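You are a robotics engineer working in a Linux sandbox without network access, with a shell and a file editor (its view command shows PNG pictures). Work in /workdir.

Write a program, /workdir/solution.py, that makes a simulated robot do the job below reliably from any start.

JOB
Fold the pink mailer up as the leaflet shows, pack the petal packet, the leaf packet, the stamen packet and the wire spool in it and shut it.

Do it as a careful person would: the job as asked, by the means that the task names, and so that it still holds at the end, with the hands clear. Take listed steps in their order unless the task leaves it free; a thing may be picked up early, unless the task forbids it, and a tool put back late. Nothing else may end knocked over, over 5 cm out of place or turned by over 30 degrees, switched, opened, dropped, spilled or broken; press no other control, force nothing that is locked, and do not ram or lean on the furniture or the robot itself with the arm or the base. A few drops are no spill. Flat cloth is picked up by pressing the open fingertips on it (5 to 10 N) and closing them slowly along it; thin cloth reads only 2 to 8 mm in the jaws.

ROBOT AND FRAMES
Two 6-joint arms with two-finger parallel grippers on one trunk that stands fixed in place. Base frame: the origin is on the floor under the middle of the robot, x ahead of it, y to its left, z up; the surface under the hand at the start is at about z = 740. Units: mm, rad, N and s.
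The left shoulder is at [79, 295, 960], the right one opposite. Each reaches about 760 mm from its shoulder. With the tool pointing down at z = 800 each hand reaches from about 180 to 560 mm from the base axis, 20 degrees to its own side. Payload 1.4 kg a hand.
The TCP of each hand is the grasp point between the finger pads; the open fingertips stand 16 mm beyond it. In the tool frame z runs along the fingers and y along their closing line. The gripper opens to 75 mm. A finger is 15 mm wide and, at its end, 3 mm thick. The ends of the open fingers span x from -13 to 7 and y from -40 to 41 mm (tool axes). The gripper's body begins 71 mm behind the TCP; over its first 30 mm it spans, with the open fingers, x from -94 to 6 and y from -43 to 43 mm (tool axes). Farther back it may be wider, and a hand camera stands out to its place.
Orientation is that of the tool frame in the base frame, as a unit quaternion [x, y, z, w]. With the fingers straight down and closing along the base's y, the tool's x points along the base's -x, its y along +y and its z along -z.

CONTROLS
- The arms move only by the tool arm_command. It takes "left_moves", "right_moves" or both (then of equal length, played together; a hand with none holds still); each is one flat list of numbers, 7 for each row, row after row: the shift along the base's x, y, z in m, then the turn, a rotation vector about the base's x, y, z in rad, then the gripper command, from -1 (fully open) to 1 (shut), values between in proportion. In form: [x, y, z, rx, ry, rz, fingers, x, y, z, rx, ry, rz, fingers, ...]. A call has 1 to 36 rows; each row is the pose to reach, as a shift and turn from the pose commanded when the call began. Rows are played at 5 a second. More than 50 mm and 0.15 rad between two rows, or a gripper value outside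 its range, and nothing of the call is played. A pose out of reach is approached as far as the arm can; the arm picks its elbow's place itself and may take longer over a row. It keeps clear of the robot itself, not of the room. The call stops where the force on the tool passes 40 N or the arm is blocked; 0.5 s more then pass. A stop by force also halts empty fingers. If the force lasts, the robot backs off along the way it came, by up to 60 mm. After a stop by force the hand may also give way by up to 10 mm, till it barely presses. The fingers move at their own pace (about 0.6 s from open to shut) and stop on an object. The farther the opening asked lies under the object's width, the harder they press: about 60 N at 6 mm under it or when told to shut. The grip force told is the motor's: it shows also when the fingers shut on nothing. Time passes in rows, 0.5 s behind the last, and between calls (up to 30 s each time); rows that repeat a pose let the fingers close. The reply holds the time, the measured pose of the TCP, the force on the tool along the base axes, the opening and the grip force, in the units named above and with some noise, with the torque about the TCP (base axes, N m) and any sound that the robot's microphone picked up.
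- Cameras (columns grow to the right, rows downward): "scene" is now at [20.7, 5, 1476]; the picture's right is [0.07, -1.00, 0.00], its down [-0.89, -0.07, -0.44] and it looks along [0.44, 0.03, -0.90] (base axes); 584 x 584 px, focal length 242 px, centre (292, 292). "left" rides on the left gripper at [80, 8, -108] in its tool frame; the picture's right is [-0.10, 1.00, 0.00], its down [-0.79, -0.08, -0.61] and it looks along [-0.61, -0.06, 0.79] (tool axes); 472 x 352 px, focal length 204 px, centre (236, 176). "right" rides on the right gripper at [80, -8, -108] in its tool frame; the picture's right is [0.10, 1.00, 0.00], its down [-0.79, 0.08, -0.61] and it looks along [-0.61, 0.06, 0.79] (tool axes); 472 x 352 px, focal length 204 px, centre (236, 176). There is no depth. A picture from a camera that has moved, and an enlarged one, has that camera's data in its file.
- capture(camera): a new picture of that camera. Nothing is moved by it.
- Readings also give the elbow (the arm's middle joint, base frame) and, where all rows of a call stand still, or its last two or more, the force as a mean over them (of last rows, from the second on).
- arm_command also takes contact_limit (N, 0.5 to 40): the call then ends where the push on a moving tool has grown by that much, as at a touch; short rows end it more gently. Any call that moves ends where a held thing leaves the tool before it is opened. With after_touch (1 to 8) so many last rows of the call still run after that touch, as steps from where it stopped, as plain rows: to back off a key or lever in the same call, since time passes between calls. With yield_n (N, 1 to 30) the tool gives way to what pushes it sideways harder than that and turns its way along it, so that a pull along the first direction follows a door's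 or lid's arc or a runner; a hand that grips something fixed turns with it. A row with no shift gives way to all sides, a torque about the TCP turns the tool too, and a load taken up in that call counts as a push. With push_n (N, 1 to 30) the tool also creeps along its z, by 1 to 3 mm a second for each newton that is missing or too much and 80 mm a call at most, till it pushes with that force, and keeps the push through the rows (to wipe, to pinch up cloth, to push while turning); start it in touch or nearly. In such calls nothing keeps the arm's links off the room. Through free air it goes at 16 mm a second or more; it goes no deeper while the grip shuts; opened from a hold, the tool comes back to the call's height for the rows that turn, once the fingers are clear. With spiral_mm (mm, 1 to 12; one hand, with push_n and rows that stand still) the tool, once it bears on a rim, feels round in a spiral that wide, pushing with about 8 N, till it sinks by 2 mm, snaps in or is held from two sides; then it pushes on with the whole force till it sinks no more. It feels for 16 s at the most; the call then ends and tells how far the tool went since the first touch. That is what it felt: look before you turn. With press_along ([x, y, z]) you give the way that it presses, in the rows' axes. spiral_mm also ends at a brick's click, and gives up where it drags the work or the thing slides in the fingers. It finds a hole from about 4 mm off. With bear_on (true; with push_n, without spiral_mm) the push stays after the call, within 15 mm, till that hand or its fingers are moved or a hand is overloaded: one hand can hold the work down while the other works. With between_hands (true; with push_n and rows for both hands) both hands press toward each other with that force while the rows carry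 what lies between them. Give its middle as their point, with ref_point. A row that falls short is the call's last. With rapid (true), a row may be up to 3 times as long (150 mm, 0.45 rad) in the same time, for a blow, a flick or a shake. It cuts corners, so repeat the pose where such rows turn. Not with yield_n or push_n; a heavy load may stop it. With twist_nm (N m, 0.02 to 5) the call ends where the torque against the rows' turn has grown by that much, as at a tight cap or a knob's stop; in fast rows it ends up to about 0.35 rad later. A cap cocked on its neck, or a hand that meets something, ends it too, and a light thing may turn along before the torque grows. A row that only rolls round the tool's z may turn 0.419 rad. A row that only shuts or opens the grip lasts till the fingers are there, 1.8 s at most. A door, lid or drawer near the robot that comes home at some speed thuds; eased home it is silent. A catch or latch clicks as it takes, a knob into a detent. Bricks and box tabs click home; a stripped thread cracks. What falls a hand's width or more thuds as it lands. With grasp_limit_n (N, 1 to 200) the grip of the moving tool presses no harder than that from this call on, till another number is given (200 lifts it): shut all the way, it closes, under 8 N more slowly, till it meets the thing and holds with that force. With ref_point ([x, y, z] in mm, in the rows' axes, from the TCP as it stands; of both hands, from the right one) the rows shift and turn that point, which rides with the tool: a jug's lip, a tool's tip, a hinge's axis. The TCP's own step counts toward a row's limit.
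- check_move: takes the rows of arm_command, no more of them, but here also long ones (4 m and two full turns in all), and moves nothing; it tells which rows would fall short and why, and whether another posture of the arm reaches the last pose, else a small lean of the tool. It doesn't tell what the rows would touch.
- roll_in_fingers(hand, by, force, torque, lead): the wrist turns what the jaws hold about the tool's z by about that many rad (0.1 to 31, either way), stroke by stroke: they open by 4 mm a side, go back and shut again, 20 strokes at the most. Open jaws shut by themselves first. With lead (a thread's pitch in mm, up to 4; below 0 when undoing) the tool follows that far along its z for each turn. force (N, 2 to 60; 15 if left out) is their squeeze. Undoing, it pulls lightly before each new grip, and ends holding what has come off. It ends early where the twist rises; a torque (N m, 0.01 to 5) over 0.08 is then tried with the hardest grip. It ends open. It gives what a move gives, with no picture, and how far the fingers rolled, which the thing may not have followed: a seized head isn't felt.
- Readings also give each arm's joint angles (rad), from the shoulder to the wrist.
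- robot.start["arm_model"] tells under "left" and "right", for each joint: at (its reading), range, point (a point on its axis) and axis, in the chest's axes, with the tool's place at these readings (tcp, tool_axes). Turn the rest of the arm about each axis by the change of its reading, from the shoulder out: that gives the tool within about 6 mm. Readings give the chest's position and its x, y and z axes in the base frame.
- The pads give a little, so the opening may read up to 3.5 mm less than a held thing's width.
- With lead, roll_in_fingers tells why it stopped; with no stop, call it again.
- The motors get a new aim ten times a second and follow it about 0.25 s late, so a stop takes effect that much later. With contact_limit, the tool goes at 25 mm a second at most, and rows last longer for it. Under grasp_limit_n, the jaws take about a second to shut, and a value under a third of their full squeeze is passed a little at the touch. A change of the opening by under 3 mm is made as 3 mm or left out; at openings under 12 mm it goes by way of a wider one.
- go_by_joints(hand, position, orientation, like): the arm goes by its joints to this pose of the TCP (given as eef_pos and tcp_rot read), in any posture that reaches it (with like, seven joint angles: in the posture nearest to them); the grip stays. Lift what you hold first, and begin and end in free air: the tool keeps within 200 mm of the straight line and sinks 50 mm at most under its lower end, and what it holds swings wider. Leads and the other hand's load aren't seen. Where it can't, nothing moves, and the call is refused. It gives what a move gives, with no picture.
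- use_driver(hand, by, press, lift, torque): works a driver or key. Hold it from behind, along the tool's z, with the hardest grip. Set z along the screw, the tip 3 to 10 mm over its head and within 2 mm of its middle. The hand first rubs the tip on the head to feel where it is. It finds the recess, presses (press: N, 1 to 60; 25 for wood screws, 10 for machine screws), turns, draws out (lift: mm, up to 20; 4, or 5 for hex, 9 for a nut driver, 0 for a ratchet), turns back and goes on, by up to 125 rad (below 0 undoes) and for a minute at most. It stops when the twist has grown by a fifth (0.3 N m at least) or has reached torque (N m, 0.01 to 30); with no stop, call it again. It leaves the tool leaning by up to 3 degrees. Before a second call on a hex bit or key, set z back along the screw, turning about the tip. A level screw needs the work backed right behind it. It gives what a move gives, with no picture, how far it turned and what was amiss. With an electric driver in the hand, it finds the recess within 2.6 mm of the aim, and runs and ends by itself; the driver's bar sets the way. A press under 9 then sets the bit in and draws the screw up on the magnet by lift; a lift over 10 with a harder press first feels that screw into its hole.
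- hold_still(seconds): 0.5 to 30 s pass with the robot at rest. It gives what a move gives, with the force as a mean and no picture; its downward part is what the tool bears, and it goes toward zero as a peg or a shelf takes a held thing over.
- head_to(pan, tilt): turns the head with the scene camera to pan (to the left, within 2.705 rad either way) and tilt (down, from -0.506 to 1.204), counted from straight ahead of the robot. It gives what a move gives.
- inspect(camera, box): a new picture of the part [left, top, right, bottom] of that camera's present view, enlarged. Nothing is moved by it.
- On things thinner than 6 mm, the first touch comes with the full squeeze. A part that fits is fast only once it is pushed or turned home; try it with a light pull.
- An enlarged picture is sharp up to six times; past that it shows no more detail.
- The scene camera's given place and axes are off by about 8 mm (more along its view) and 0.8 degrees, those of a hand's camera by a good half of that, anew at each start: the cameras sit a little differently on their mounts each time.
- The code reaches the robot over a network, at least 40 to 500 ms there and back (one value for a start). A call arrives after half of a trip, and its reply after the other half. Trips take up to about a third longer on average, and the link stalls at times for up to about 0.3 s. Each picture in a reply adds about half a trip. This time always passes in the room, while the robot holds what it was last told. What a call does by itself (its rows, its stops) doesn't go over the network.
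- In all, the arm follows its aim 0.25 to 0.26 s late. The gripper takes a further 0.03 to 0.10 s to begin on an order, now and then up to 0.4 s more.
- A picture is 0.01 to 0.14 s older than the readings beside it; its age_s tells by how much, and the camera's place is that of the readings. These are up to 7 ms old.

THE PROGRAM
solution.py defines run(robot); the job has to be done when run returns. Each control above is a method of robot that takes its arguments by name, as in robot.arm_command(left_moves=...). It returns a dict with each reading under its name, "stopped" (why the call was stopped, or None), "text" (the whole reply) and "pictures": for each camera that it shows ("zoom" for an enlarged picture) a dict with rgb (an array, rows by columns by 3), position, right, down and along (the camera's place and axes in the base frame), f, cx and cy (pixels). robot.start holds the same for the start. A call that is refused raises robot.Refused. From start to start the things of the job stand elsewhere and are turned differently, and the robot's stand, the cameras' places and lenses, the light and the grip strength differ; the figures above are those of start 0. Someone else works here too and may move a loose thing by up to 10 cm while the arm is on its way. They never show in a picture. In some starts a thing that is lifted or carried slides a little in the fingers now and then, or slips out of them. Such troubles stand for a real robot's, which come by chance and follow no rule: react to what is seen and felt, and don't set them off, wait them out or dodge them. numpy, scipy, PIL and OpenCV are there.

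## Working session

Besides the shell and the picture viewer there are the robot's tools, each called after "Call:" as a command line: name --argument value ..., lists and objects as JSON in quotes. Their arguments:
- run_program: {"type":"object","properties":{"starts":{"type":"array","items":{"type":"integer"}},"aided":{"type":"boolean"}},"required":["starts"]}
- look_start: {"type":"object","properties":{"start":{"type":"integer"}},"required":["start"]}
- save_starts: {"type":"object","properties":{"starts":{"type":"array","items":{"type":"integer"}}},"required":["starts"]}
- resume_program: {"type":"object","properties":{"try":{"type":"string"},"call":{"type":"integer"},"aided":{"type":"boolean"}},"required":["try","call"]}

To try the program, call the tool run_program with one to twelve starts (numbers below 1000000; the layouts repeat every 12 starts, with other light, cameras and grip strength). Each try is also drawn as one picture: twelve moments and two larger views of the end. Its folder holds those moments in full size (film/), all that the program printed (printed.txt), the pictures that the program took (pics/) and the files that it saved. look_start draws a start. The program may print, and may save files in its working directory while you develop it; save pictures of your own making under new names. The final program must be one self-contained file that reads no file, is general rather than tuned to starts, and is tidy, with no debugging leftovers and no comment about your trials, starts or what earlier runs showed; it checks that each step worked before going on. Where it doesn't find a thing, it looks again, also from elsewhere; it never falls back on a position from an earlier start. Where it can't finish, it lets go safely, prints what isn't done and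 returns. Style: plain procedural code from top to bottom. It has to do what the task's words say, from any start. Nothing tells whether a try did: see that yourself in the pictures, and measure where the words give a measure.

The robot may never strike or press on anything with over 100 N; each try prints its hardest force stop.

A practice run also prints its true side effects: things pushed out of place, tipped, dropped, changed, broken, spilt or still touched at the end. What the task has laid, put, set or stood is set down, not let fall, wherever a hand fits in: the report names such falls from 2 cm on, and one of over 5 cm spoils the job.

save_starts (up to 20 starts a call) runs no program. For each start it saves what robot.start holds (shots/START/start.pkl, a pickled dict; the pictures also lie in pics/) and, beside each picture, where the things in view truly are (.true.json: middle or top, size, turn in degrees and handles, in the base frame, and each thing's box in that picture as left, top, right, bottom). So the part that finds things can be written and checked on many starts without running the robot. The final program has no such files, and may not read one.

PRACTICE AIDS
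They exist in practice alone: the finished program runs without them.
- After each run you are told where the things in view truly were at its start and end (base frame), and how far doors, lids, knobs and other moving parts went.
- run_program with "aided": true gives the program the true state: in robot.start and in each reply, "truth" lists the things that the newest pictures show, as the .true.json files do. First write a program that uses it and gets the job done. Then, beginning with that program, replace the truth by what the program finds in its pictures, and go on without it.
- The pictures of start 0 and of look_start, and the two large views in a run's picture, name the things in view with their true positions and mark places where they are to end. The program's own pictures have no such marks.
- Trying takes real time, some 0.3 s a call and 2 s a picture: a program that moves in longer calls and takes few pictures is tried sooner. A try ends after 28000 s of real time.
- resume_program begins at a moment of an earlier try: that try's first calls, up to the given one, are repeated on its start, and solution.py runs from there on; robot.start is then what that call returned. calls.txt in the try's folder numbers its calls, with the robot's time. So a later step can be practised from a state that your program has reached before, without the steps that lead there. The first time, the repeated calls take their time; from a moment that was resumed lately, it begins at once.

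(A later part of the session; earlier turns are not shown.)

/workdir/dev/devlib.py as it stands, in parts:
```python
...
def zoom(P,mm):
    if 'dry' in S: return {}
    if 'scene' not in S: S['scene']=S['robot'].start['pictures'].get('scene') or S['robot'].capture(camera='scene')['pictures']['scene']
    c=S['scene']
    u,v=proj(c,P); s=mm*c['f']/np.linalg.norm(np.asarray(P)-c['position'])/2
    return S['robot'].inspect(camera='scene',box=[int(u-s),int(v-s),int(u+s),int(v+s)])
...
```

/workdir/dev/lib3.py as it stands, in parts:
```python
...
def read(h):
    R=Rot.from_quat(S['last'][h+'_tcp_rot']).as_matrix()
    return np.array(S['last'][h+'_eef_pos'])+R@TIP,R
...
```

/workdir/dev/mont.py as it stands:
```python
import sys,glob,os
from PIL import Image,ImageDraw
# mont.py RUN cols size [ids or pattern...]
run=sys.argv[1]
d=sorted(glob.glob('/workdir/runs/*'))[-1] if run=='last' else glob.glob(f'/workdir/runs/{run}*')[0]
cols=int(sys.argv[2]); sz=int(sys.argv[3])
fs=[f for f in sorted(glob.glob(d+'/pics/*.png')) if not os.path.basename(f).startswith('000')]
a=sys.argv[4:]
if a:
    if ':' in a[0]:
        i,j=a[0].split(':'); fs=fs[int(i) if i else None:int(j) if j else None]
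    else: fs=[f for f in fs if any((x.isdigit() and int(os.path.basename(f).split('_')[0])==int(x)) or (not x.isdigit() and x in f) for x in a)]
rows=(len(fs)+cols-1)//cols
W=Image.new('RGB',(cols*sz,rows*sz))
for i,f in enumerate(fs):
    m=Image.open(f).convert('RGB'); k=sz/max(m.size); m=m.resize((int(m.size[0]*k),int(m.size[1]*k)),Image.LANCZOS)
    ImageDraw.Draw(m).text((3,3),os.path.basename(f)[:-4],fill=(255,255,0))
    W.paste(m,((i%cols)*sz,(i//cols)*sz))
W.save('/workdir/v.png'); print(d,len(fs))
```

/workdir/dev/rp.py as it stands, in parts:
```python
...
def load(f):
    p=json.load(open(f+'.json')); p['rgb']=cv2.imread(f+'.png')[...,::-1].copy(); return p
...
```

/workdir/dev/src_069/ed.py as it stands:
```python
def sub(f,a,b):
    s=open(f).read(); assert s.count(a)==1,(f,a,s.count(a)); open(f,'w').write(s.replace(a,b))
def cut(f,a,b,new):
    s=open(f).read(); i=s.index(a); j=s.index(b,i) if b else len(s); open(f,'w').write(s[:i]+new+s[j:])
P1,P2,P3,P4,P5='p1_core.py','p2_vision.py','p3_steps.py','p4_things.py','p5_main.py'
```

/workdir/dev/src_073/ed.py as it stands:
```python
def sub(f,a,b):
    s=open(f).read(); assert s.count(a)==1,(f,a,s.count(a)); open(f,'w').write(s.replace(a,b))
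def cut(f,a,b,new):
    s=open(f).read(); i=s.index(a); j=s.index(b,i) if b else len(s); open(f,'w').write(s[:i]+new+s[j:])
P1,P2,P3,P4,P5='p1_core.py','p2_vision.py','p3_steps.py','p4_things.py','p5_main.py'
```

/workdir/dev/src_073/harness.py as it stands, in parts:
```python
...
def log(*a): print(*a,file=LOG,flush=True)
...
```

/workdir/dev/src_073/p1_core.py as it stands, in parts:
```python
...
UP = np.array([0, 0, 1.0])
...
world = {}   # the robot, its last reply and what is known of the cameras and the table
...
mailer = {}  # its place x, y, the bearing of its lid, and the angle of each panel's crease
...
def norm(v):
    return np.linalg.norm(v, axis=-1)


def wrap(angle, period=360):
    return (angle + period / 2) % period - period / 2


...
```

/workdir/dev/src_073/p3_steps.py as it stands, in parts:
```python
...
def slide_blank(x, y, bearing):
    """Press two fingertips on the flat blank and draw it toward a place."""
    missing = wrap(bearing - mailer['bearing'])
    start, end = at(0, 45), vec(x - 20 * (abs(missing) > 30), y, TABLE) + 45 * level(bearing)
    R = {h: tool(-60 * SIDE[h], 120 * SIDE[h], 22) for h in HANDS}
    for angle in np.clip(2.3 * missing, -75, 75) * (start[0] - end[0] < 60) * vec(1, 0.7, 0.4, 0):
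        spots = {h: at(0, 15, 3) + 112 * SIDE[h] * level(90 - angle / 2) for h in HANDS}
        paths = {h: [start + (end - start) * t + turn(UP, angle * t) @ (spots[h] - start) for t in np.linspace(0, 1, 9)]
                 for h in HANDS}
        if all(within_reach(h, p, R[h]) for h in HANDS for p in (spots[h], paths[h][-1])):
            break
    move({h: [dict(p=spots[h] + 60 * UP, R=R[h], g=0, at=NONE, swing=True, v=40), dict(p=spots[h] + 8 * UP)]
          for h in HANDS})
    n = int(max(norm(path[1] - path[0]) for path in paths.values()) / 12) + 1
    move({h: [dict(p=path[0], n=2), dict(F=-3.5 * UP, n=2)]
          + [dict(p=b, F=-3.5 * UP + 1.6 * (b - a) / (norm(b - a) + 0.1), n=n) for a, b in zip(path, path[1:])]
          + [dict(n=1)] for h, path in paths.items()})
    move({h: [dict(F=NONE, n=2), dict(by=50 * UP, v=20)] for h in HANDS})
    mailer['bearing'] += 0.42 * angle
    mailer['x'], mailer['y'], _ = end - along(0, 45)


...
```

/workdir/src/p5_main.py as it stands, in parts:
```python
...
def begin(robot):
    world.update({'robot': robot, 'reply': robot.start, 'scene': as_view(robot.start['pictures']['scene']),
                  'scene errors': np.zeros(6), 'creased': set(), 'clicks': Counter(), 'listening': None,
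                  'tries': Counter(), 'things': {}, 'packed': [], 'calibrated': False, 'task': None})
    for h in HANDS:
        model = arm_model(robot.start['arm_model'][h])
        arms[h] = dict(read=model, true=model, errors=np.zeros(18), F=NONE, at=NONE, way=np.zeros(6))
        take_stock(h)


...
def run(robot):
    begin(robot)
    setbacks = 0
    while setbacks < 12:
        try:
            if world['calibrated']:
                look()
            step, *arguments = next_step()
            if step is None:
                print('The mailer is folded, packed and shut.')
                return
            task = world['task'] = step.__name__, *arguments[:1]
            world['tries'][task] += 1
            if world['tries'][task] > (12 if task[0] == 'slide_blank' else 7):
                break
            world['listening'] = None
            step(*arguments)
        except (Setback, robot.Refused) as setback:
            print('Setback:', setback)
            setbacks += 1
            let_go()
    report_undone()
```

```bash
cd /workdir; sed -n '/^STEP slide_blank/,/^STEP raise_front/p' runs/073_start202/log.txt | cut -c1-170 | sed -n 1,70p; python3 - <<'EOF'
import pickle,zlib,base64
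d=pickle.load(open('/workdir/runs/073_start202/rec.pkl','rb'))
c=sorted(d['states'])[8]
import numpy as np
from collections import Counter
s=pickle.loads(zlib.decompress(base64.b85decode(d['states'][c]))); print(s['world']['edge'], s['world']['scene errors'])
EOF
ls runs/073_start202/pics | sed -n 60,90p | tr '\n' ' '
```

```text
STEP slide_blank 390 40 -60
  #134 slide_blank:11 l(-95,-49,9) e(-1,-4,-2) g4.8 f2 r(95,73,12) e(0,-1,1) g0.0 f1 | 
  #135 slide_blank:14 l(-46,92,2) e(1,4,-1) g0.0 f4 r(161,13,5) e(-2,2,2) g0.0 f4 | x=313 y=59 b=-15
  #136 slide_blank:17 l(-48,88,51) e(-1,-0,-2) g0.0 f3 r(163,12,54) e(-0,2,1) g0.0 f1 | 
LOOK #138 t=276 x=313 y=60 b=-15 u0.000 | ERR  
  things pe(397,437,1) le(552,440,2) st(395,-437,-2) wi(507,-435,14) | true pe(395,443,9,1) le(550,445,8,1) st(396,-442,8,-1) wi(510,-438,8,-21)
STEP slide_blank 390 40 -60
  #147 slide_blank:11 l(-95,-44,9) e(1,-3,-2) g0.0 f1 r(98,69,11) e(1,-2,-0) g0.0 f2 | 
  #148 slide_blank:14 l(-89,73,2) e(3,7,-1) g0.0 f5 r(128,67,5) e(-5,0,2) g0.0 f5 | x=308 y=40
  #149 slide_blank:17 l(-90,67,52) e(1,1,-1) g0.0 f3 r(132,67,53) e(-1,0,0) g0.0 f2 | 
LOOK #151 t=303 x=307 y=39 b=-16 u0.000 | ERR  
  things pe(397,437,2) le(552,440,2) st(395,-437,-2) wi(507,-434,26) | true pe(395,443,9,1) le(550,445,8,1) st(396,-442,8,-1) wi(510,-438,8,-21)
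STEP slide_blank 390 40 -60
  #160 slide_blank:11 l(-96,-46,9) e(-0,-3,-2) g0.0 f2 r(96,72,10) e(-0,-1,-1) g0.0 f2 | 
  #161 slide_blank:14 l(-115,71,2) e(-0,6,-1) g0.0 f4 r(106,70,5) e(-4,1,2) g0.0 f3 | y=35 b=-18
  #162 slide_blank:17 l(-114,65,53) e(0,0,0) g0.0 f3 r(109,68,53) e(-1,-1,0) g0.0 f4 | 
LOOK #164 t=328 x=308 y=35 b=-18 u0.000 | ERR  
  things pe(397,437,1) le(552,440,2) st(395,-437,-1) wi(508,-435,-16) | true pe(395,443,9,1) le(550,445,8,1) st(396,-442,8,-1) wi(510,-438,8,-21)
STEP slide_blank 390 40 -60
  #173 slide_blank:11 l(-93,-52,8) e(0,-6,-3) g0.0 f2 r(94,76,11) e(0,-1,0) g0.0 f3 | 
  #174 slide_blank:14 l(-122,65,1) e(-1,6,-2) g0.0 f4 r(99,73,5) e(-3,1,2) g0.0 f4 | y=33
  #175 slide_blank:17 l(-121,59,53) e(1,-0,-0) g0.0 f2 r(101,72,53) e(-1,-0,-0) g0.0 f3 | 
LOOK #177 t=354 x=306 y=33 b=-19 u0.000 | ERR  
  things pe(397,437,1) le(552,440,2) st(395,-437,-2) wi(508,-435,-14) | true pe(395,443,9,1) le(550,445,8,1) st(396,-442,8,-1) wi(510,-438,8,-21)
STEP slide_blank 390 40 -60
  #186 slide_blank:11 l(-93,-52,10) e(-0,-4,-1) g0.0 f1 r(94,76,12) e(1,-3,1) g0.0 f2 | 
  #187 slide_blank:14 l(-127,60,1) e(-1,3,-2) g0.0 f4 r(96,73,4) e(-2,-1,1) g0.0 f3 | 
  #188 slide_blank:17 l(-125,58,51) e(1,0,-2) g0.0 f3 r(97,73,53) e(-1,-1,-0) g0.0 f3 | 
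LOOK #190 t=380 x=307 y=33 b=-20 u0.000 | ERR  
  things pe(397,437,1) le(552,440,2) st(395,-437,-2) wi(507,-435,-8) | true pe(395,443,9,1) le(550,445,8,1) st(396,-442,8,-1) wi(510,-438,8,-21)
STEP slide_blank 390 40 -60
  #199 slide_blank:11 l(-92,-52,9) e(-1,-3,-2) g0.0 f3 r(94,78,10) e(2,-1,-1) g0.0 f2 | 
  #200 slide_blank:14 l(-127,59,1) e(-1,3,-2) g0.0 f6 r(96,76,5) e(-1,0,2) g0.0 f2 | x=310 b=-22
  #201 slide_blank:17 l(-126,56,52) e(0,1,-1) g0.0 f4 r(97,75,53) e(-0,-1,0) g0.0 f2 | 
LOOK #203 t=405 x=310 y=34 b=-23 u0.000 | ERR  
  things pe(397,437,1) le(552,440,2) st(395,-437,-1) wi(508,-435,-17) | true pe(395,443,9,1) le(550,445,8,1) st(396,-442,8,-1) wi(510,-438,8,-21)
STEP slide_blank 390 40 -60
  #212 slide_blank:11 l(-89,-57,9) e(-0,-3,-2) g0.0 f1 r(89,82,11) e(1,-1,0) g0.0 f2 | 
  #213 slide_blank:14 l(-128,51,2) e(-1,3,-1) g0.0 f5 r(94,79,5) e(-0,1,2) g0.0 f3 | x=323 b=-30
  #214 slide_blank:17 l(-127,48,54) e(1,0,1) g0.0 f2 r(95,79,53) e(1,1,0) g0.0 f3 | 
LOOK #216 t=431 x=322 y=34 b=-30 u0.000 | ERR  
  things pe(397,437,2) le(552,440,2) st(395,-437,-1) wi(508,-435,4) | true pe(395,443,9,1) le(550,445,8,1) st(396,-442,8,-1) wi(510,-438,8,-21)
STEP slide_blank 390 40 -60
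  #225 slide_blank:11 l(-65,-78,8) e(1,-3,-3) g0.0 f1 r(67,103,11) e(2,-2,-0) g0.0 f2 | 
  #226 slide_blank:14 l(-141,52,2) e(-1,5,-1) g0.0 f5 r(82,72,5) e(-1,3,2) g0.0 f5 | x=314 y=39 b=-38
  #227 slide_blank:17 l(-138,46,52) e(2,-0,-1) g0.0 f3 r(83,71,52) e(1,2,-1) g0.0 f2 | 
LOOK #229 t=456 x=314 y=41 b=-38 u0.000 | ERR  
  things pe(397,437,1) le(552,440,1) st(395,-437,-2) wi(507,-434,26) | true pe(395,443,9,1) le(550,445,8,1) st(396,-442,8,-1) wi(510,-438,8,-21)
STEP slide_blank 390 40 -60
  #238 slide_blank:11 l(-60,-81,9) e(3,-3,-2) g0.0 f3 r(64,106,11) e(1,-2,-0) g0.0 f2 | 
  #239 slide_blank:14 l(-153,39,1) e(-1,1,-2) g0.0 f7 r(58,115,4) e(-0,-3,1) g0.0 f8 | x=335 y=43 b=-43
  #240 slide_blank:17 l(-150,38,52) e(1,-0,-1) g0.0 f3 r(58,116,53) e(-0,-2,-0) g0.0 f2 | 
LOOK #242 t=482 x=335 y=44 b=-43 u0.000 | ERR  
  things pe(397,437,1) le(552,440,1) st(395,-437,-2) wi(508,-435,5) | true pe(395,443,9,1) le(550,445,8,1) st(396,-442,8,-1) wi(510,-438,8,-21)
STEP slide_blank 390 40 -60
  #251 slide_blank:11 l(-50,-87,9) e(2,-3,-2) g0.0 f3 r(52,114,11) e(1,-1,0) g0.0 f1 | 
  #252 slide_blank:14 l(-144,19,1) e(-1,2,-2) g0.0 f5 r(59,109,5) e(-2,1,2) g0.0 f3 | x=343 b=-49
  #253 slide_blank:17 l(-141,16,50) e(2,-1,-3) g0.0 f3 r(62,109,51) e(0,1,-2) g0.0 f2 | 
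LOOK #255 t=508 x=343 y=46 b=-49 u0.000 | ERR  
  things pe(397,437,1) le(551,440,2) st(395,-437,-2) wi(508,-435,2) | true pe(395,443,9,1) le(550,445,8,1) st(396,-442,8,-1) wi(510,-438,8,-21)
STEP slide_blank 390 40 -60
  #264 slide_blank:11 l(-53,-85,10) e(1,-2,-1) g0.0 f2 r(54,112,12) e(1,-1,1) g0.0 f2 | 
  #265 slide_blank:14 l(-124,-14,1) e(1,2,-2) g0.0 f6 r(53,119,5) e(-0,-1,2) g0.0 f7 | x=364 b=-55
  #266 slide_blank:17 l(-124,-15,52) e(2,0,-1) g0.0 f3 r(52,119,53) e(-1,-1,-0) g0.0 f3 | 
LOOK #268 t=534 x=364 y=45 b=-56 u0.000 | ERR  
  things pe(397,437,1) le(552,440,2) st(395,-437,-2) wi(508,-435,-14) | true pe(395,443,9,1) le(550,445,8,1) st(396,-442,8,-1) wi(510,-438,8,-21)
STEP slide_blank 390 40 -60
  #277 slide_blank:11 l(-53,-84,11) e(2,-2,-0) g0.0 f2 r(56,111,12) e(1,-2,1) g0.0 f4 | 
  #278 slide_blank:14 l(-91,-51,1) e(-0,1,-2) g0.0 f6 r(50,120,5) e(-0,-1,2) g0.0 f8 | x=376 y=41 b=-57
  #279 slide_blank:17 l(-90,-53,53) e(0,0,-0) g0.0 f3 r(50,121,53) e(0,-1,0) g0.0 f2 | 
205 [-1.62371749e+01  1.13877155e+01 -8.99926828e+00 -1.45580956e-02
 -1.60114591e-02  7.50104292e-05]
070_zoom.png 073_zoom.json 073_zoom.png 075_zoom.json 075_zoom.png 076_zoom.json 076_zoom.png 077_zoom.json 077_zoom.png 078_zoom.json 078_zoom.png 079_zoom.json 079_zoom.png 081_zoom.json 081_zoom.png 085_left.json 085_left.png 094_zoom.json 094_zoom.png 096_zoom.json 096_zoom.png 097_zoom.json 097_zoom.png 098_zoom.json 098_zoom.png 100_zoom.json 100_zoom.png 101_zoom.json 101_zoom.png 102_zoom.json 102_zoom.png 
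```

```bash
cd /workdir; python3 dev/mont.py 073_start202 3 500 $(python3 - <<'EOF'
import glob,os
fs=sorted(int(os.path.basename(f).split('_')[0]) for f in glob.glob('/workdir/runs/073_start202/pics/*zoom.png'))
print(*[f for f in fs if 150<f<330][::14][:9])
EOF
)
```

```text
/workdir/runs/073_start202 7
```

```bash
cd /workdir; cat > dev/sl.py <<'EOF'
import re,glob,sys
for p in sys.argv[1:]:
  for d in sorted(glob.glob('runs/%s*/log.txt'%p)):
    L=open(d).read().split('\n'); out=[]; last=None
    for i,l in enumerate(L):
        if l.startswith('LOOK'):
            m=dict(re.findall(r' (x|y|b)=(-?\d+)',l.split('|')[0])); cur=tuple(int(m.get(k,0)) for k in 'xyb')
            if last=='s': out.append('%d,%d,%d'%cur)
            prev=cur; last=None
        if l.startswith('STEP slide'):
            if not out: out.append('[%d,%d,%d]'%prev)
            last='s'
    print(d.split('/')[1],*out)
EOF
python3 dev/sl.py 073 067 066
```

```text
073_start153 [384,-8,-43] 395,33,-66
073_start158 [487,-100,-175] 470,19,-141 452,54,-115 440,62,-92 420,57,-68 409,46,-62 401,44,-60
073_start200 [335,-24,-83] 400,29,-57 398,38,-61
073_start201 [385,-8,-43] 384,29,-61
073_start202 [334,89,-6] 313,60,-15 307,39,-16 308,35,-18 306,33,-19 307,33,-20 310,34,-23 322,34,-30 314,41,-38 335,44,-43 343,46,-49 364,45,-56 377,43,-57
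073_start203 [372,-19,-78] 402,28,-58
073_start208 [449,-89,2] 379,-24,1 373,12,-33 375,38,-57
073_start60 [360,80,1] 376,51,-39 400,44,-64
073_start61 [386,12,-84] 402,34,-55
073_start63 [388,35,-155] 411,55,-124 427,62,-103 428,60,-82 427,49,-67 414,44,-64 405,42,-62
073_start66 [465,-51,-19] 407,0,-20 410,27,-53 423,37,-61
073_start67 [460,-66,-36] 441,10,-65 432,31,-59
067_start48 [361,83,2] 360,58,-29 383,47,-64
067_start49 [378,-1,-84] 402,30,-56
067_start50 [498,-83,-174] 457,-16,-172 453,48,-135 440,64,-106 432,61,-80 421,49,-64 406,44,-61
067_start51 [398,41,-155] 425,63,-121 442,64,-98 430,58,-73 415,45,-63 402,42,-61
067_start52 [451,-72,3] 385,-23,3 386,10,-34 398,35,-65
067_start53 [382,40,27] 403,10,-11 402,23,-51 409,34,-62 397,38,-60
067_start54 [456,-55,-19] 438,4,-55 445,23,-60
067_start55 [462,-64,-35] 449,9,-65 443,29,-59
067_start56 [324,-34,-84] 394,25,-59
067_start57 [384,-13,-43] 389,34,-64
067_start58 [346,80,-7] 338,65,-29 333,59,-46 362,51,-57 378,45,-59
067_start59 [357,-19,-78] 378,15,-62 387,30,-60
066_start36 [370,76,2] 371,50,-35 406,41,-68 404,43,-63
066_start37 [378,0,-83] 387,21,-64 388,34,-59
066_start38 [493,-97,-174] 457,43,-130 441,64,-101 426,59,-74 414,45,-62 401,42,-60
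066_start39 [389,37,-155] 422,64,-121 439,67,-96 432,55,-71 420,45,-64 408,44,-62
066_start40 [447,-79,3] 389,-31,3 377,-1,-24 372,23,-50 378,35,-58
066_start41 [355,32,27] 378,19,-6 379,29,-39 395,38,-62
066_start42
066_start43 [467,-64,-36] 425,1,-38 423,31,-62
066_start44 [325,-17,-83] 369,18,-62 383,32,-59
066_start45 [389,-26,-43] 391,29,-65
066_start46 [339,89,-6] 332,63,-36 341,55,-49 369,47,-58 386,42,-60
066_start47 [371,-21,-78] 398,26,-57
```

```bash
cd /workdir; for r in 067_start58 066_start46 073_start60 073_start63 073_start208; do echo $r; grep -E "slide_blank:14" runs/$r/log.txt | cut -c1-170; done
```

```text
067_start58
  #140 slide_blank:14 l(-55,104,51) e(-2,-1,-2) g0.0 f2 r(141,-7,53) e(1,2,0) g0.0 f3 | 
  #153 slide_blank:14 l(-112,82,51) e(-2,0,-2) g0.0 f3 r(113,59,53) e(1,3,0) g0.0 f3 | 
  #166 slide_blank:14 l(-129,16,53) e(1,1,-0) g0.0 f3 r(64,127,51) e(1,-1,-2) g0.0 f3 | 
  #180 slide_blank:14 l(-87,-48,53) e(0,1,-0) g0.0 f3 r(49,126,52) e(0,-2,-1) g0.0 f2 | 
066_start46
  #136 slide_blank:14 l(-45,114,50) e(-2,1,-3) g0.0 f3 r(150,-1,53) e(1,2,-0) g0.0 f2 | 
  #149 slide_blank:14 l(-133,67,51) e(-0,-0,-2) g0.0 f3 r(88,103,52) e(0,2,-1) g0.0 f3 | 
  #162 slide_blank:14 l(-122,-3,52) e(1,3,-1) g0.0 f3 r(60,125,51) e(-0,-1,-2) g0.0 f3 | 
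  #175 slide_blank:14 l(-78,-60,52) e(-0,0,-1) g0.0 f3 r(48,123,52) e(0,-1,-1) g0.0 f2 | 
073_start60
  #130 slide_blank:14 l(-37,96,4) e(-0,3,1) g0.0 f7 r(139,-43,5) e(2,5,2) g0.0 f6 | x=377 y=49 b=-38
  #142 slide_blank:14 l(-114,16,3) e(2,2,0) g0.0 f7 r(100,72,5) e(-2,5,2) g0.0 f5 | x=400 y=42 b=-64
073_start63
  #135 slide_blank:14 l(113,27,1) e(7,1,-2) g0.0 f4 r(-110,-20,3) e(3,1,0) g0.0 f7 | x=412 y=55 b=-124
  #148 slide_blank:14 l(128,13,1) e(8,1,-2) g0.0 f4 r(-88,83,3) e(4,0,0) g0.0 f8 | x=428 y=62 b=-103
  #161 slide_blank:14 l(141,-17,1) e(6,-4,-2) g0.0 f4 r(-33,131,4) e(4,-0,1) g0.0 f8 | x=430 y=59 b=-82
  #174 slide_blank:14 l(82,-76,1) e(3,-5,-2) g0.0 f4 r(19,142,3) e(4,-2,0) g0.0 f8 | x=428 y=49 b=-67
  #187 slide_blank:14 l(19,-106,-2) e(7,-7,-5) g0.0 f4 r(65,115,5) e(-3,-4,2) g0.0 f5 | x=416 y=45 b=-64
  #200 slide_blank:14 l(-13,-100,1) e(3,-4,-2) g0.0 f4 r(64,108,5) e(-3,-4,2) g0.0 f7 | x=406 y=43 b=-62
073_start208
  #114 slide_blank:14 l(-206,-85,1) e(-2,-7,-2) g0.0 f5 r(22,-89,2) e(2,-2,-1) g0.0 f5 | x=378 y=-23
  #126 slide_blank:14 l(-140,79,2) e(2,2,-1) g0.0 f5 r(35,-66,2) e(2,-2,-1) g0.0 f4 | x=372 y=13 b=-33
  #138 slide_blank:14 l(-151,21,1) e(0,1,-2) g0.0 f7 r(75,32,2) e(2,3,-1) g0.0 f5 | x=375 y=39 b=-57
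```

View /workdir/v.png

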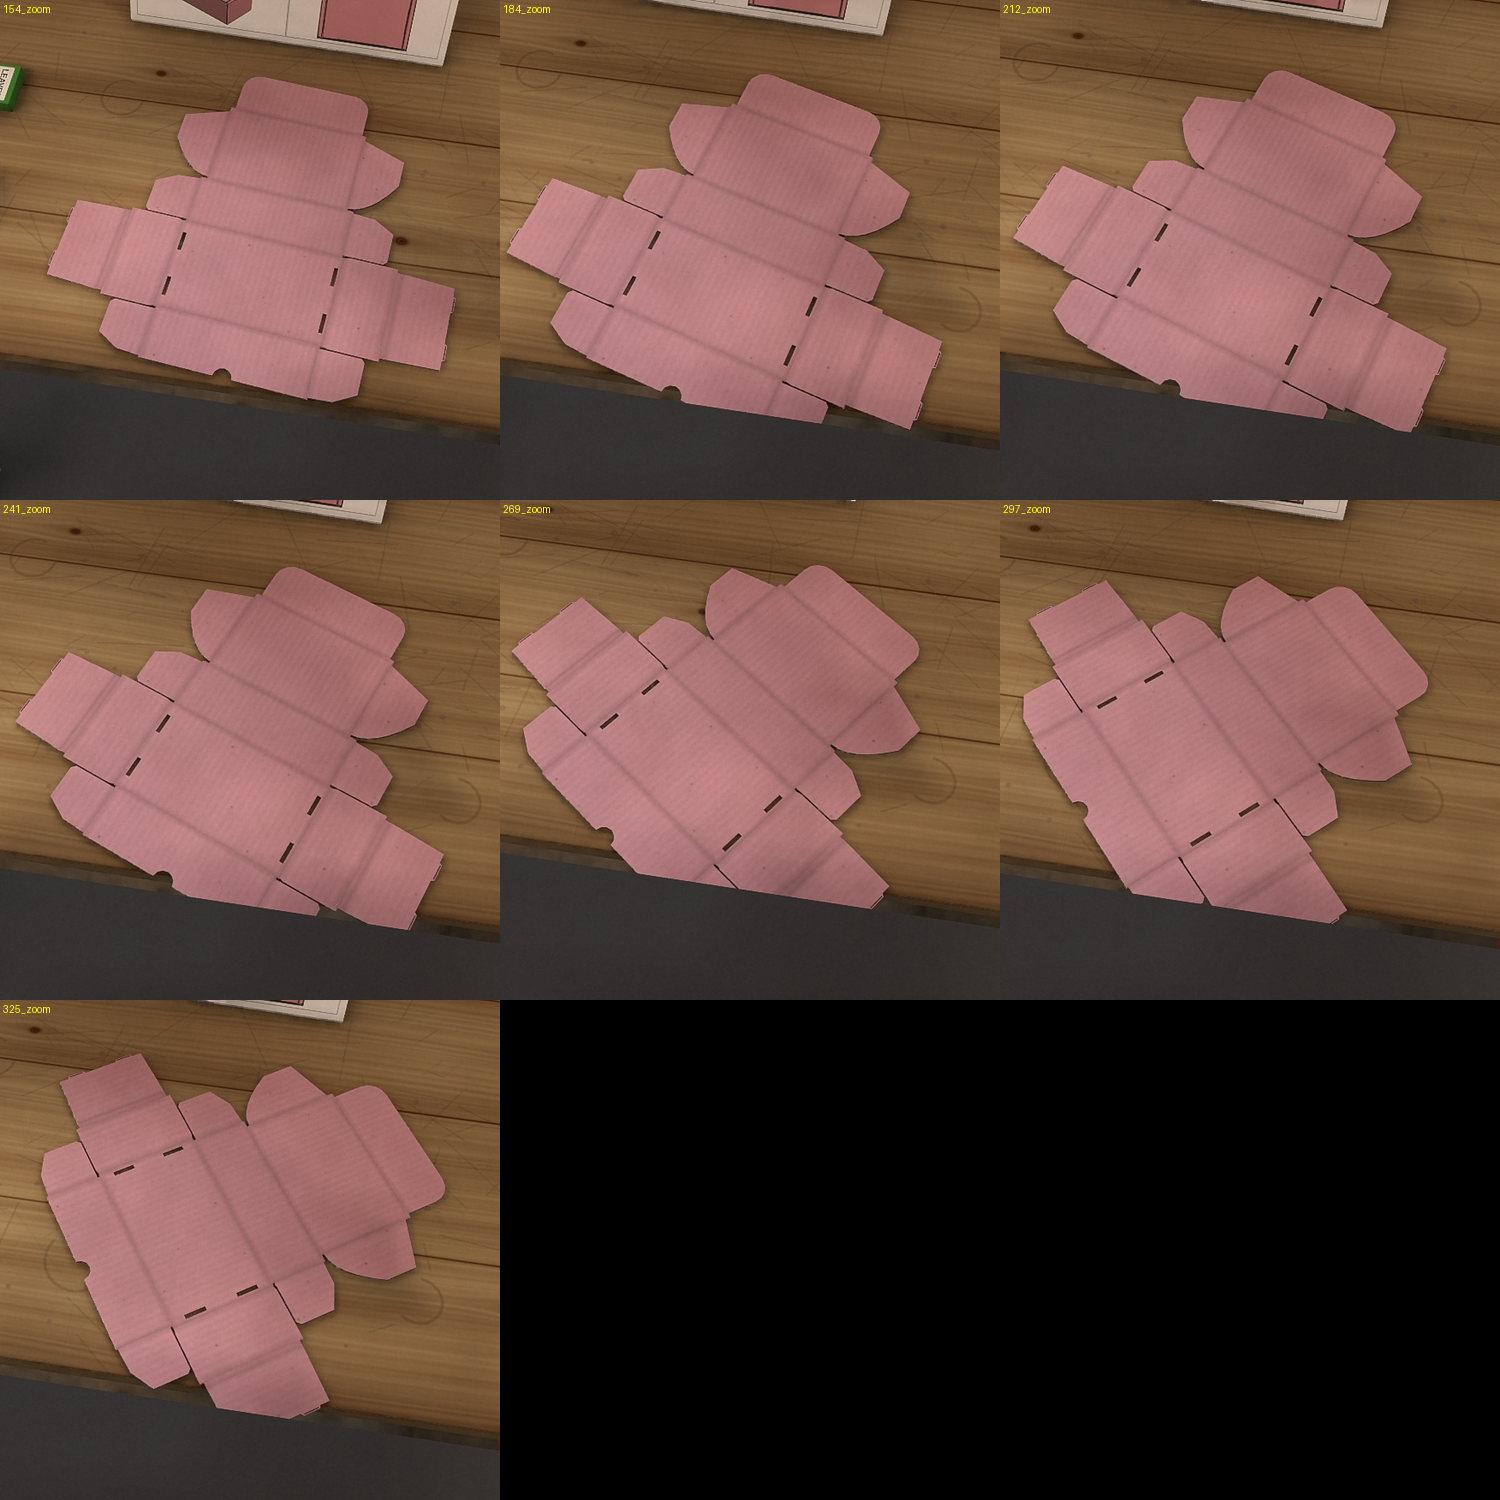

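```bash
cd /workdir/src; python3 - <<'EOF'
from ed import *
sub(P3,'''    """Press two fingertips on the flat blank and draw it toward a place."""
    missing = wrap(bearing - mailer['bearing'])
''','''    """Press two fingertips on the flat blank and draw it toward a place; press harder if the last stroke gained little."""
    missing = wrap(bearing - mailer['bearing'])
    gap = np.hypot(x - mailer['x'], y - mailer['y']) + 2 * abs(missing)
    press = min(world['slide force'] + 2 * (gap > 0.8 * world['slide gap']), 9.5)
    world.update({'slide force': press, 'slide gap': gap})
''')
sub(P3,"""dict(F=-3.5 * UP, n=2)]
          + [dict(p=b, F=-3.5 * UP + 1.6 * (b - a) / (norm(b - a) + 0.1), n=n) for a, b in zip(path, path[1:])]""",
"""dict(F=-press * UP, n=2)]
          + [dict(p=b, F=press * (0.46 * (b - a) / (norm(b - a) + 0.1) - UP), n=n) for a, b in zip(path, path[1:])]""")
sub(P5,"""'calibrated': False, 'task': None})""","""'calibrated': False, 'task': None,
                  'slide force': 3.5, 'slide gap': np.inf})""")
sub(P5,"(12 if task[0] == 'slide_blank' else 7)","(16 if task[0] == 'slide_blank' else 7)")
EOF
cat b.sh; sed -n 1,200p harness.py
```

```text
#!/bin/bash
# b.sh ['dev python code'] [RUN LOOK]...: dev build
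cd /workdir/src; cat p1_core.py p2_vision.py p3_steps.py p4_things.py p5_main.py harness.py > ../solution.py
echo "$1" >> ../solution.py; shift
if [ -n "$1" ]; then python3 - "$@" >> ../solution.py <<'EOP'
import pickle,sys,re
a=sys.argv[1:]; out={}
for run,n in zip(a[::2],a[1::2]):
    t=int(re.search(r'LOOK #%s t=(\d+)'%n,open('/workdir/runs/%s/log.txt'%run).read()).group(1)); assert all(abs(t-u)>4 for u in out)
    out[t]=pickle.load(open('/workdir/runs/%s/rec.pkl'%run,'rb'))['states'][int(n)]
print('DEV["resume"]=%r'%out)
EOP
fi
python3 -m pyflakes ../solution.py 2>/dev/null | grep -v redefinition | head; python3 -m py_compile ../solution.py
# ======== dev harness
import pickle,sys,time,base64,zlib,traceback
np.set_printoptions(precision=1,suppress=True,linewidth=220)
LOG=open('log.txt','w'); DEV=dict(truth={},shown={},rec=[],calls=0,states={},stop=None,zoom=(),resume=None,hook=None)
def log(*a): print(*a,file=LOG,flush=True)
SHORT={'front wall':'front','back wall':'back','lid':'lid','tuck flap':'tuck'}
for _s in HANDS: SHORT.update({_s+' outer wall':_s+' outer',_s+' wall top':_s+' top',_s+' inner wall':_s+' inner',_s+' front ear':_s+' front ear',_s+' back ear':_s+' back ear',_s+' lid wing':_s+' wing'})
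def ab(k): return k.replace('left ','L').replace('right ','R').replace('front ear','fe').replace('back ear','be').replace('outer','O').replace('inner','I').replace('top','S').replace('wing','W').replace('front','F').replace('back','K').replace('bearing','b')
def short(s): return ' '.join('%s=%.0f'%(ab(k),v) for k,v in s.items() if abs(v)>.6)
def iv(v): return '(%s)'%','.join('%.0f'%x for x in v)
def true_shape():
    d={SHORT[n[12:]]:t['now'] for n,t in DEV['truth'].items() if 'now' in t}; t=DEV['truth'].get('pink mailer')
    if t:
        d.update(x=t['centre'][0],y=t['centre'][1],bearing=wrap(t['yaw']+90),tilt=t['tilt'])
        if 'gauge' in DEV: d['x'],d['y'],_=mine(vec(d['x'],d['y'],0)); d['bearing']=wrap(d['bearing']+DEV['gauge'][0])
    return d
def mine(p): a,t,m=DEV['gauge']; return turn(UP,a)@(np.array(p,float)-t)+m
def true_things():
    s=true_shape(); out=[]
    for n in SIZES:
        t=DEV['truth'].get(n)
        if t and 'gauge' in DEV:
            p=mine(t['centre']); l=(p-vec(s['x'],s['y'],TABLE))@turn(UP,s['bearing']-90)
            out.append('%s%s%s'%(n[:2],'in'+iv([*l,wrap(t['yaw']-s['bearing'],180)]) if norm(l[:2])<110 else iv([*p[:2],p[2]-TABLE,wrap(t['yaw'],180)]),' tilt%d'%t['tilt'] if t['tilt']>3 else ''))
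    return out
def news():
    s=true_shape(); ch={k:v for k,v in s.items() if abs(v-DEV['shown'].get(k,0))>1.6}; DEV['shown'].update(ch)
    return ' '.join('%s=%.0f'%(ab(k),v) for k,v in ch.items())
class Spy:
    def __init__(s,r): s.r=r; s.start=r.start; s.Refused=r.Refused; s.note(r.start)
    def note(s,r):
        for t in r.get('truth',[]): DEV['truth'][t['name']]=t
    def __getattr__(s,n):
        def f(**k):
            r=getattr(s.r,n)(**k); s.note(r); DEV['calls']+=1
            if n in('inspect','capture'):
                p=list(r['pictures'].values())[0]; DEV['rec'].append(dict(call=DEV['calls'],by=sys._getframe(2).f_code.co_name,kind=k['camera'],pic={a:b for a,b in p.items() if a!='rgb'},truth=true_shape(),mailer=dict(mailer)))
            else:
                extra=[l for l in r['text'].splitlines() if l.startswith(('heard','stopped')) or 'reach' in l or 'leant' in l or 'short' in l]
                if extra: log('  NOTE',DEV['calls'],extra)
            return r
        return f
def who():
    f=sys._getframe(2); names=[]
    while f and f.f_code.co_name not in('perform','run'):
        if f.f_code.co_name not in('move','play','<module>','_play','wait'): names.append('%s:%d'%(f.f_code.co_name,f.f_lineno-f.f_code.co_firstlineno))
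        f=f.f_back
    return names
_play=play
def play(steps,options):
    names=who(); want={h:steps[-1][h]['p'] for h in steps[0]}; j3={h:min(s[h]['q'][2] for s in steps) for h in want}
    try: _play(steps,options)
    finally:
        if names and not any(n.startswith(('stand_by','calibrate','clear_view')) for n in names):
            log('  #%d %s'%(DEV['calls'],names[0]),*['%s%s e%s g%.1f f%.0f'%(h[0],iv(local(where(h)[0])),iv((where(h)[0]-want[h])@turn(UP,mailer['bearing']-90)),opening(h),norm(world['reply'][h+'_wrist_force']))+(' ff%.0f'%world['reply'][h+'_finger_force'] if 'pinch' in names[0] else '')+(' STRETCH%.1f'%j3[h] if j3[h]<.75 else '') for h in want],'|',news())
    if any(n.split(':')[0] in DEV['zoom'] or n in DEV['zoom'] for n in names[:1]): scene_view([at(0,0,50)+190*level(b) for b in(0,90,180,270)])
_wait=wait
def wait(seconds): _wait(seconds); log('  #%d wait |'%DEV['calls'],news())
def state():
    w={k:v for k,v in world.items() if k not in('robot','reply','scene','first view')}; f=world['first view']
    w['first view']={k:(np.uint8(v) if k in('pink','pale','table') else v) for k,v in f.items() if k not in('red','blue','bright')}
    return base64.b85encode(zlib.compress(pickle.dumps(dict(world=w,mailer=dict(mailer),gauge=DEV.get('gauge'),arms={h:{k:arms[h].get(k) for k in('read','errors','colours')} for h in HANDS})))).decode()
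_look=look
def look():
    _look(); t=true_shape()
    if 'gauge' not in DEV and 'x' in t:
        m=DEV['cal']; DEV['gauge']=(wrap(m['bearing']-t['bearing']),vec(t['x'],t['y'],0),vec(m['x'],m['y'],0)); t=true_shape()
    DEV['shown']=dict(t); DEV['states'][DEV['calls']]=state(); dump()
    log('LOOK #%d t=%.0f'%(DEV['calls'],world['reply']['time_s']),short(mailer),'u%.3f'%DEV.get('un',0),'| ERR',' '.join('%s%+.0f'%(ab(k),wrap(mailer[k]-v)) for k,v in t.items() if k in mailer and abs(wrap(mailer[k]-v))>(2 if k in('x','y','bearing') else 4)),*([x for x in true_things() if 'in(' in x or 'tilt' in x]),world['packed'] or '')
_un=unexplained
def unexplained(view,shape): DEV['un']=_un(view,shape); return DEV['un']
_csc=settle_frame
def settle_frame(): x=at(0,0); _csc(); DEV['cal']=dict(mailer); log('settle',at(0,0)-x,'edge',table_edge())
_ft=find_things
def find_things(): _ft(); log('  things',*['%s%s'%(n[:2],iv(p)) for n,p in world['things'].items()],'| true',*true_things())
_f1=find_thing
def find_thing(view,name,colours,near=None):
    p=_f1(view,name,colours,near)
    if 'q' in view: log('  hand sees',name[:2],p if p is None else iv(p),'| true',*[x for x in true_things() if x[:2]==name[:2]])
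    return p
class Quit(BaseException): pass
_next=next_step
def next_step():
    step=_next()
    if step[0] is None: return step
    def f(*a): perform(step)
    f.__name__=step[0].__name__
    return (f,*step[1:])
def perform(step):
    if DEV['stop'] and DEV['stop'](step): raise Quit
    log('STEP',step[0].__name__,*[a if isinstance(a,str) else ','.join(map(ab,a)) if isinstance(a,list) else '%.0f'%a for a in step[1:]])
    try: step[0](*step[1:])
    except Setback as e: log('SETBACK',e); raise
def dump(): pickle.dump(dict(rec=DEV['rec'],states=DEV['states']),open('rec.pkl','wb'))
_begin=begin
def begin(robot):
    if DEV['resume']:
        robot.start=dict(robot.start,pictures=robot.r.capture(camera='scene')['pictures']); DEV['calls']+=1; log(sorted(robot.start))
    _begin(robot)
    if DEV['resume']:
        key=min(DEV['resume'],key=lambda t:abs(t-robot.start['time_s'])); log('resume',key,robot.start['time_s']); d=pickle.loads(zlib.decompress(base64.b85decode(DEV['resume'][key]))); world.update(d['world']); mailer.update(d['mailer']); DEV['gauge']=d['gauge']; world['calibrated']=True
        for k in('pink','pale','table'): world['first view'][k]=np.float32(world['first view'][k])
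        for h in HANDS:
            a=arms[h]; a.update(d['arms'][h]); a['true']=corrected(a['read'],a['errors']); take_stock(h); aim_anew(h)
        if DEV['hook']: DEV['hook']()
_run=run
def run(robot):
    try: _run(Spy(robot))
    except Quit: log('QUIT')
    except Exception: log('CRASH',traceback.format_exc()); raise
    finally: dump(); log('END t=%.0f'%world['reply']['time_s'],short(true_shape()),*true_things())
```

```bash
cd /workdir; grep -B2 -m1 "STEP slide" runs/073_start63/log.txt | cut -c1-80; src/b.sh "DEV['stop']=lambda s: s[0].__name__=='raise_front'
DEV['hook']=lambda: world.update({'slide force':3.5 if mailer['bearing']>-50 else 9.5})" 073_start202 125 073_start63 $(grep -B2 -m1 "STEP slide" runs/073_start63/log.txt | grep -o "LOOK #[0-9]*" | tr -dc 0-9)
```

```text
LOOK #125 t=225 x=388 y=35 b=-155 u0.000 | ERR  
  things pe(401,438,1) le(504,441,1) st(499,-440,-1) wi(398,-436,4) | true pe(40
STEP slide_blank 390 40 -60
```

Call:
resume_program --try "073_start202" --call 125 --aided true

```text
start 202: the program ran to its end; ended at 366 s after 65 calls; force stops 0; side effects: none; picture: runs/074_start202/film.png
truly, at the start (base frame, mm): pink mailer middle [338.0, 94.0, 741.0], turned -96.0 degrees; petal packet middle [455.0, 384.0, 749.0], turned -43.0 degrees; pink mailer inside top [342.0, 94.0, 743.0], turned -96.0 degrees; leaf packet middle [326.0, 397.0, 748.0], turned -118.0 degrees; stamen packet middle [490.0, -230.0, 748.0], turned -122.0 degrees; wire spool middle [297.0, -198.0, 748.0], turned -51.0 degrees; pink mailer right front ear middle [240.0, -16.0, 741.0], turned to -0.0 degrees (shut 90.0, open 0.0); pink mailer left front ear middle [264.0, 223.0, 741.0], turned to -0.0 degrees (shut 90.0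, open 0.0); pink mailer right outer wall middle [325.0, -35.0, 741.0], turned to -0.0 degrees (shut 90.0, open 0.0); pink mailer right wall top middle [322.0, -70.0, 741.0], turned to 0.0 degrees (shut 90.0, open 0.0); pink mailer left wall top middle [355.0, 258.0, 741.0], turned to 0.0 degrees (shut 90.0, open 0.0); pink mailer left outer wall middle [351.0, 224.0, 741.0], turned to -0.0 degrees (shut 90.0, open 0.0); pink mailer left inner wall middle [358.0, 293.0, 741.0], turned to 0.0 degrees (shut 90.0, open 0.0); pink mailer right inner wall middle [318.0, -104.0, 741.0], turned to 0.0 degrees (shut 90.0, open 0.0); pink mailer right back ear middle [412.0, -34.0, 741.0], turned to 0.0 degrees (shut 90.0, open 0.0); pink mailer front wall middle [251.0, 103.0, 741.0], turned to 0.0 degrees (shut 90.0, open 0.0)
truly, at the end (base frame, mm): pink mailer middle [391.0, 47.0, 742.0], turned -150.0 degrees; petal packet middle [399.0, 448.0, 749.0], turned 1.0 degrees; pink mailer inside top [393.0, 44.0, 743.0], turned -150.0 degrees; leaf packet middle [554.0, 450.0, 748.0], turned -179.0 degrees; stamen packet middle [401.0, -437.0, 748.0], turned 179.0 degrees; wire spool middle [515.0, -433.0, 748.0], turned -21.0 degrees; pink mailer right lid wing middle [384.0, -159.0, 742.0], turned to 0.2 degrees (shut 90.0, open 0.0); pink mailer left front ear middle [450.0, 183.0, 742.0], turned to 0.1 degrees (shut 90.0, open 0.0); pink mailer front wall middle [346.0, 123.0, 742.0], turned to 0.0 degrees (shut 90.0, open 0.0); pink mailer tuck flap middle [521.0, -175.0, 742.0], turned to 0.0 degrees (shut 90.0, open 0.0); pink mailer right back ear middle [331.0, -88.0, 742.0], turned to 0.1 degrees (shut 90.0, open 0.0); pink mailer lid middle [479.0, -103.0,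 742.0], turned to 0.1 degrees (shut 90.0, open 0.0); pink mailer left outer wall middle [503.0, 113.0, 742.0], turned to 0.0 degrees (shut 90.0, open 0.0); pink mailer left wall top middle [533.0, 131.0, 742.0], turned to 0.2 degrees (shut 90.0, open 0.0); pink mailer left inner wall middle [562.0, 148.0, 742.0], turned to 0.1 degrees (shut 90.0, open 0.0); pink mailer right front ear middle [243.0, 61.0, 742.0], turned to 0.1 degrees (shut 90.0, open 0.0)
truly, parts that move: pink mailer right front ear turns from 90 (shut) to 0 (open) degrees: -0 at the start, -0 to 0.1 on the way, 0.1 at the end; pink mailer left front ear turns from 90 (shut) to 0 (open) degrees: -0 at the start, -0 to 0.1 on the way, 0.1 at the end; pink mailer right outer wall turns from 90 (shut) to 0 (open) degrees: -0 at the start, -0 to -0 on the way, 0 at the end; pink mailer right wall top turns from 90 (shut) to 0 (open) degrees: 0 at the start, 0 to 0.1 on the way, 0.1 at the end; pink mailer left wall top turns from 90 (shut) to 0 (open) degrees: 0 at the start, 0 to 0.2 on the way, 0.2 at the end; pink mailer left outer wall turns from 90 (shut) to 0 (open) degrees: -0 at the start, -0 to -0 on the way, 0 at the end; pink mailer left inner wall turns from 90 (shut) to 0 (open) degrees: 0 at the start, 0 to 0.1 on the way, 0.1 at the end; pink mailer right inner wall turns from 90 (shut) to 0 (open) degrees: 0 at the start, 0 to 0 on the way, -0 at the end
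```

Call:
resume_program --try "073_start63" --call 125 --aided true

```text
start 63: the program ran to its end; ended at 328 s after 65 calls; force stops 0; side effects: none; picture: runs/075_start63/film.png
truly, at the start (base frame, mm): pink mailer middle [392.0, 37.0, 741.0], turned 115.0 degrees; petal packet middle [334.0, 346.0, 749.0], turned 26.0 degrees; pink mailer inside top [388.0, 35.0, 743.0], turned 115.0 degrees; leaf packet middle [482.0, 262.0, 748.0], turned 82.0 degrees; stamen packet middle [596.0, -251.0, 748.0], turned -68.0 degrees; wire spool middle [393.0, -253.0, 748.0], turned 167.0 degrees; pink mailer right wall top middle [322.0, 186.0, 741.0], turned to 0.0 degrees (shut 90.0, open 0.0); pink mailer right outer wall middle [337.0, 155.0, 741.0], turned to -0.0 degrees (shut 90.0, open 0.0); pink mailer left lid wing middle [281.0, -137.0, 741.0], turned to 0.0 degrees (shut 90.0, open 0.0); pink mailer left back ear middle [365.0, -108.0, 741.0], turned to 0.0 degrees (shut 90.0, open 0.0); pink mailer right inner wall middle [307.0, 217.0, 741.0], turned to 0.0 degrees (shut 90.0, open 0.0); pink mailer right front ear middle [420.0, 182.0, 741.0], turned to -0.0 degrees (shut 90.0, open 0.0); pink mailer lid middle [234.0, -37.0, 741.0], turned to -0.0 degrees (shut 90.0, open 0.0); pink mailer back wall middle [312.0, 0.0, 741.0], turned to -0.0 degrees (shut 90.0, open 0.0); pink mailer right back ear middle [263.0, 109.0, 741.0], turned to 0.0 degrees (shut 90.0, open 0.0); pink mailer left outer wall middle [447.0, -81.0, 741.0], turned to -0.0 degrees (shut 90.0, open 0.0)
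truly, at the end (base frame, mm): pink mailer middle [396.0, 43.0, 742.0], turned -150.0 degrees; petal packet middle [407.0, 444.0, 749.0], turned 1.0 degrees; pink mailer inside top [398.0, 40.0, 743.0], turned -150.0 degrees; leaf packet middle [511.0, 446.0, 748.0], turned 0.0 degrees; stamen packet middle [504.0, -444.0, 748.0], turned 180.0 degrees; wire spool middle [402.0, -440.0, 748.0], turned -163.0 degrees; pink mailer right lid wing middle [389.0, -163.0, 742.0], turned to 0.6 degrees (shut 90.0, open 0.0); pink mailer left front ear middle [457.0, 178.0, 742.0], turned to 0.6 degrees (shut 90.0, open 0.0); pink mailer front wall middle [352.0, 119.0, 742.0], turned to -0.0 degrees (shut 90.0, open 0.0); pink mailer tuck flap middle [525.0, -179.0, 742.0], turned to 0.6 degrees (shut 90.0, open 0.0); pink mailer right back ear middle [336.0, -92.0, 742.0], turned to 0.6 degrees (shut 90.0, open 0.0); pink mailer lid middle [484.0, -108.0, 742.0], turned to 0.0 degrees (shut 90.0, open 0.0); pink mailer left outer wall middle [509.0, 108.0, 742.0], turned to 0.0 degrees (shut 90.0, open 0.0); pink mailer left wall top middle [539.0, 126.0, 742.0], turned to -0.0 degrees (shut 90.0, open 0.0); pink mailer left inner wall middle [569.0, 143.0, 742.0], turned to 0.0 degrees (shut 90.0, open 0.0); pink mailer right inner wall middle [224.0, -57.0, 742.0], turned to 0.2 degrees (shut 90.0, open 0.0)
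truly, parts that move: pink mailer right wall top turns from 90 (shut) to 0 (open) degrees: 0 at the start, 0 to 0.5 on the way, 0.4 at the end; pink mailer right outer wall turns from 90 (shut) to 0 (open) degrees: -0 at the start, -0 to -0 on the way, 0 at the end; pink mailer left lid wing turns from 90 (shut) to 0 (open) degrees: 0 at the start, 0 to 0.4 on the way, 0.4 at the end; pink mailer left back ear turns from 90 (shut) to 0 (open) degrees: 0 at the start, 0 to 0.2 on the way, 0.2 at the end; pink mailer right inner wall turns from 90 (shut) to 0 (open) degrees: 0 at the start, 0 to 0.2 on the way, 0.2 at the end; pink mailer right front ear turns from 90 (shut) to 0 (open) degrees: -0 at the start, -0 to 0.4 on the way, 0.4 at the end; pink mailer lid turns from 90 (shut) to 0 (open) degrees: -0 at the start, -0 to 0.1 on the way, 0 at the end; pink mailer back wall turns from 90 (shut) to 0 (open) degrees: -0 at the start, -0.1 to -0 on the way, -0 at the end
```

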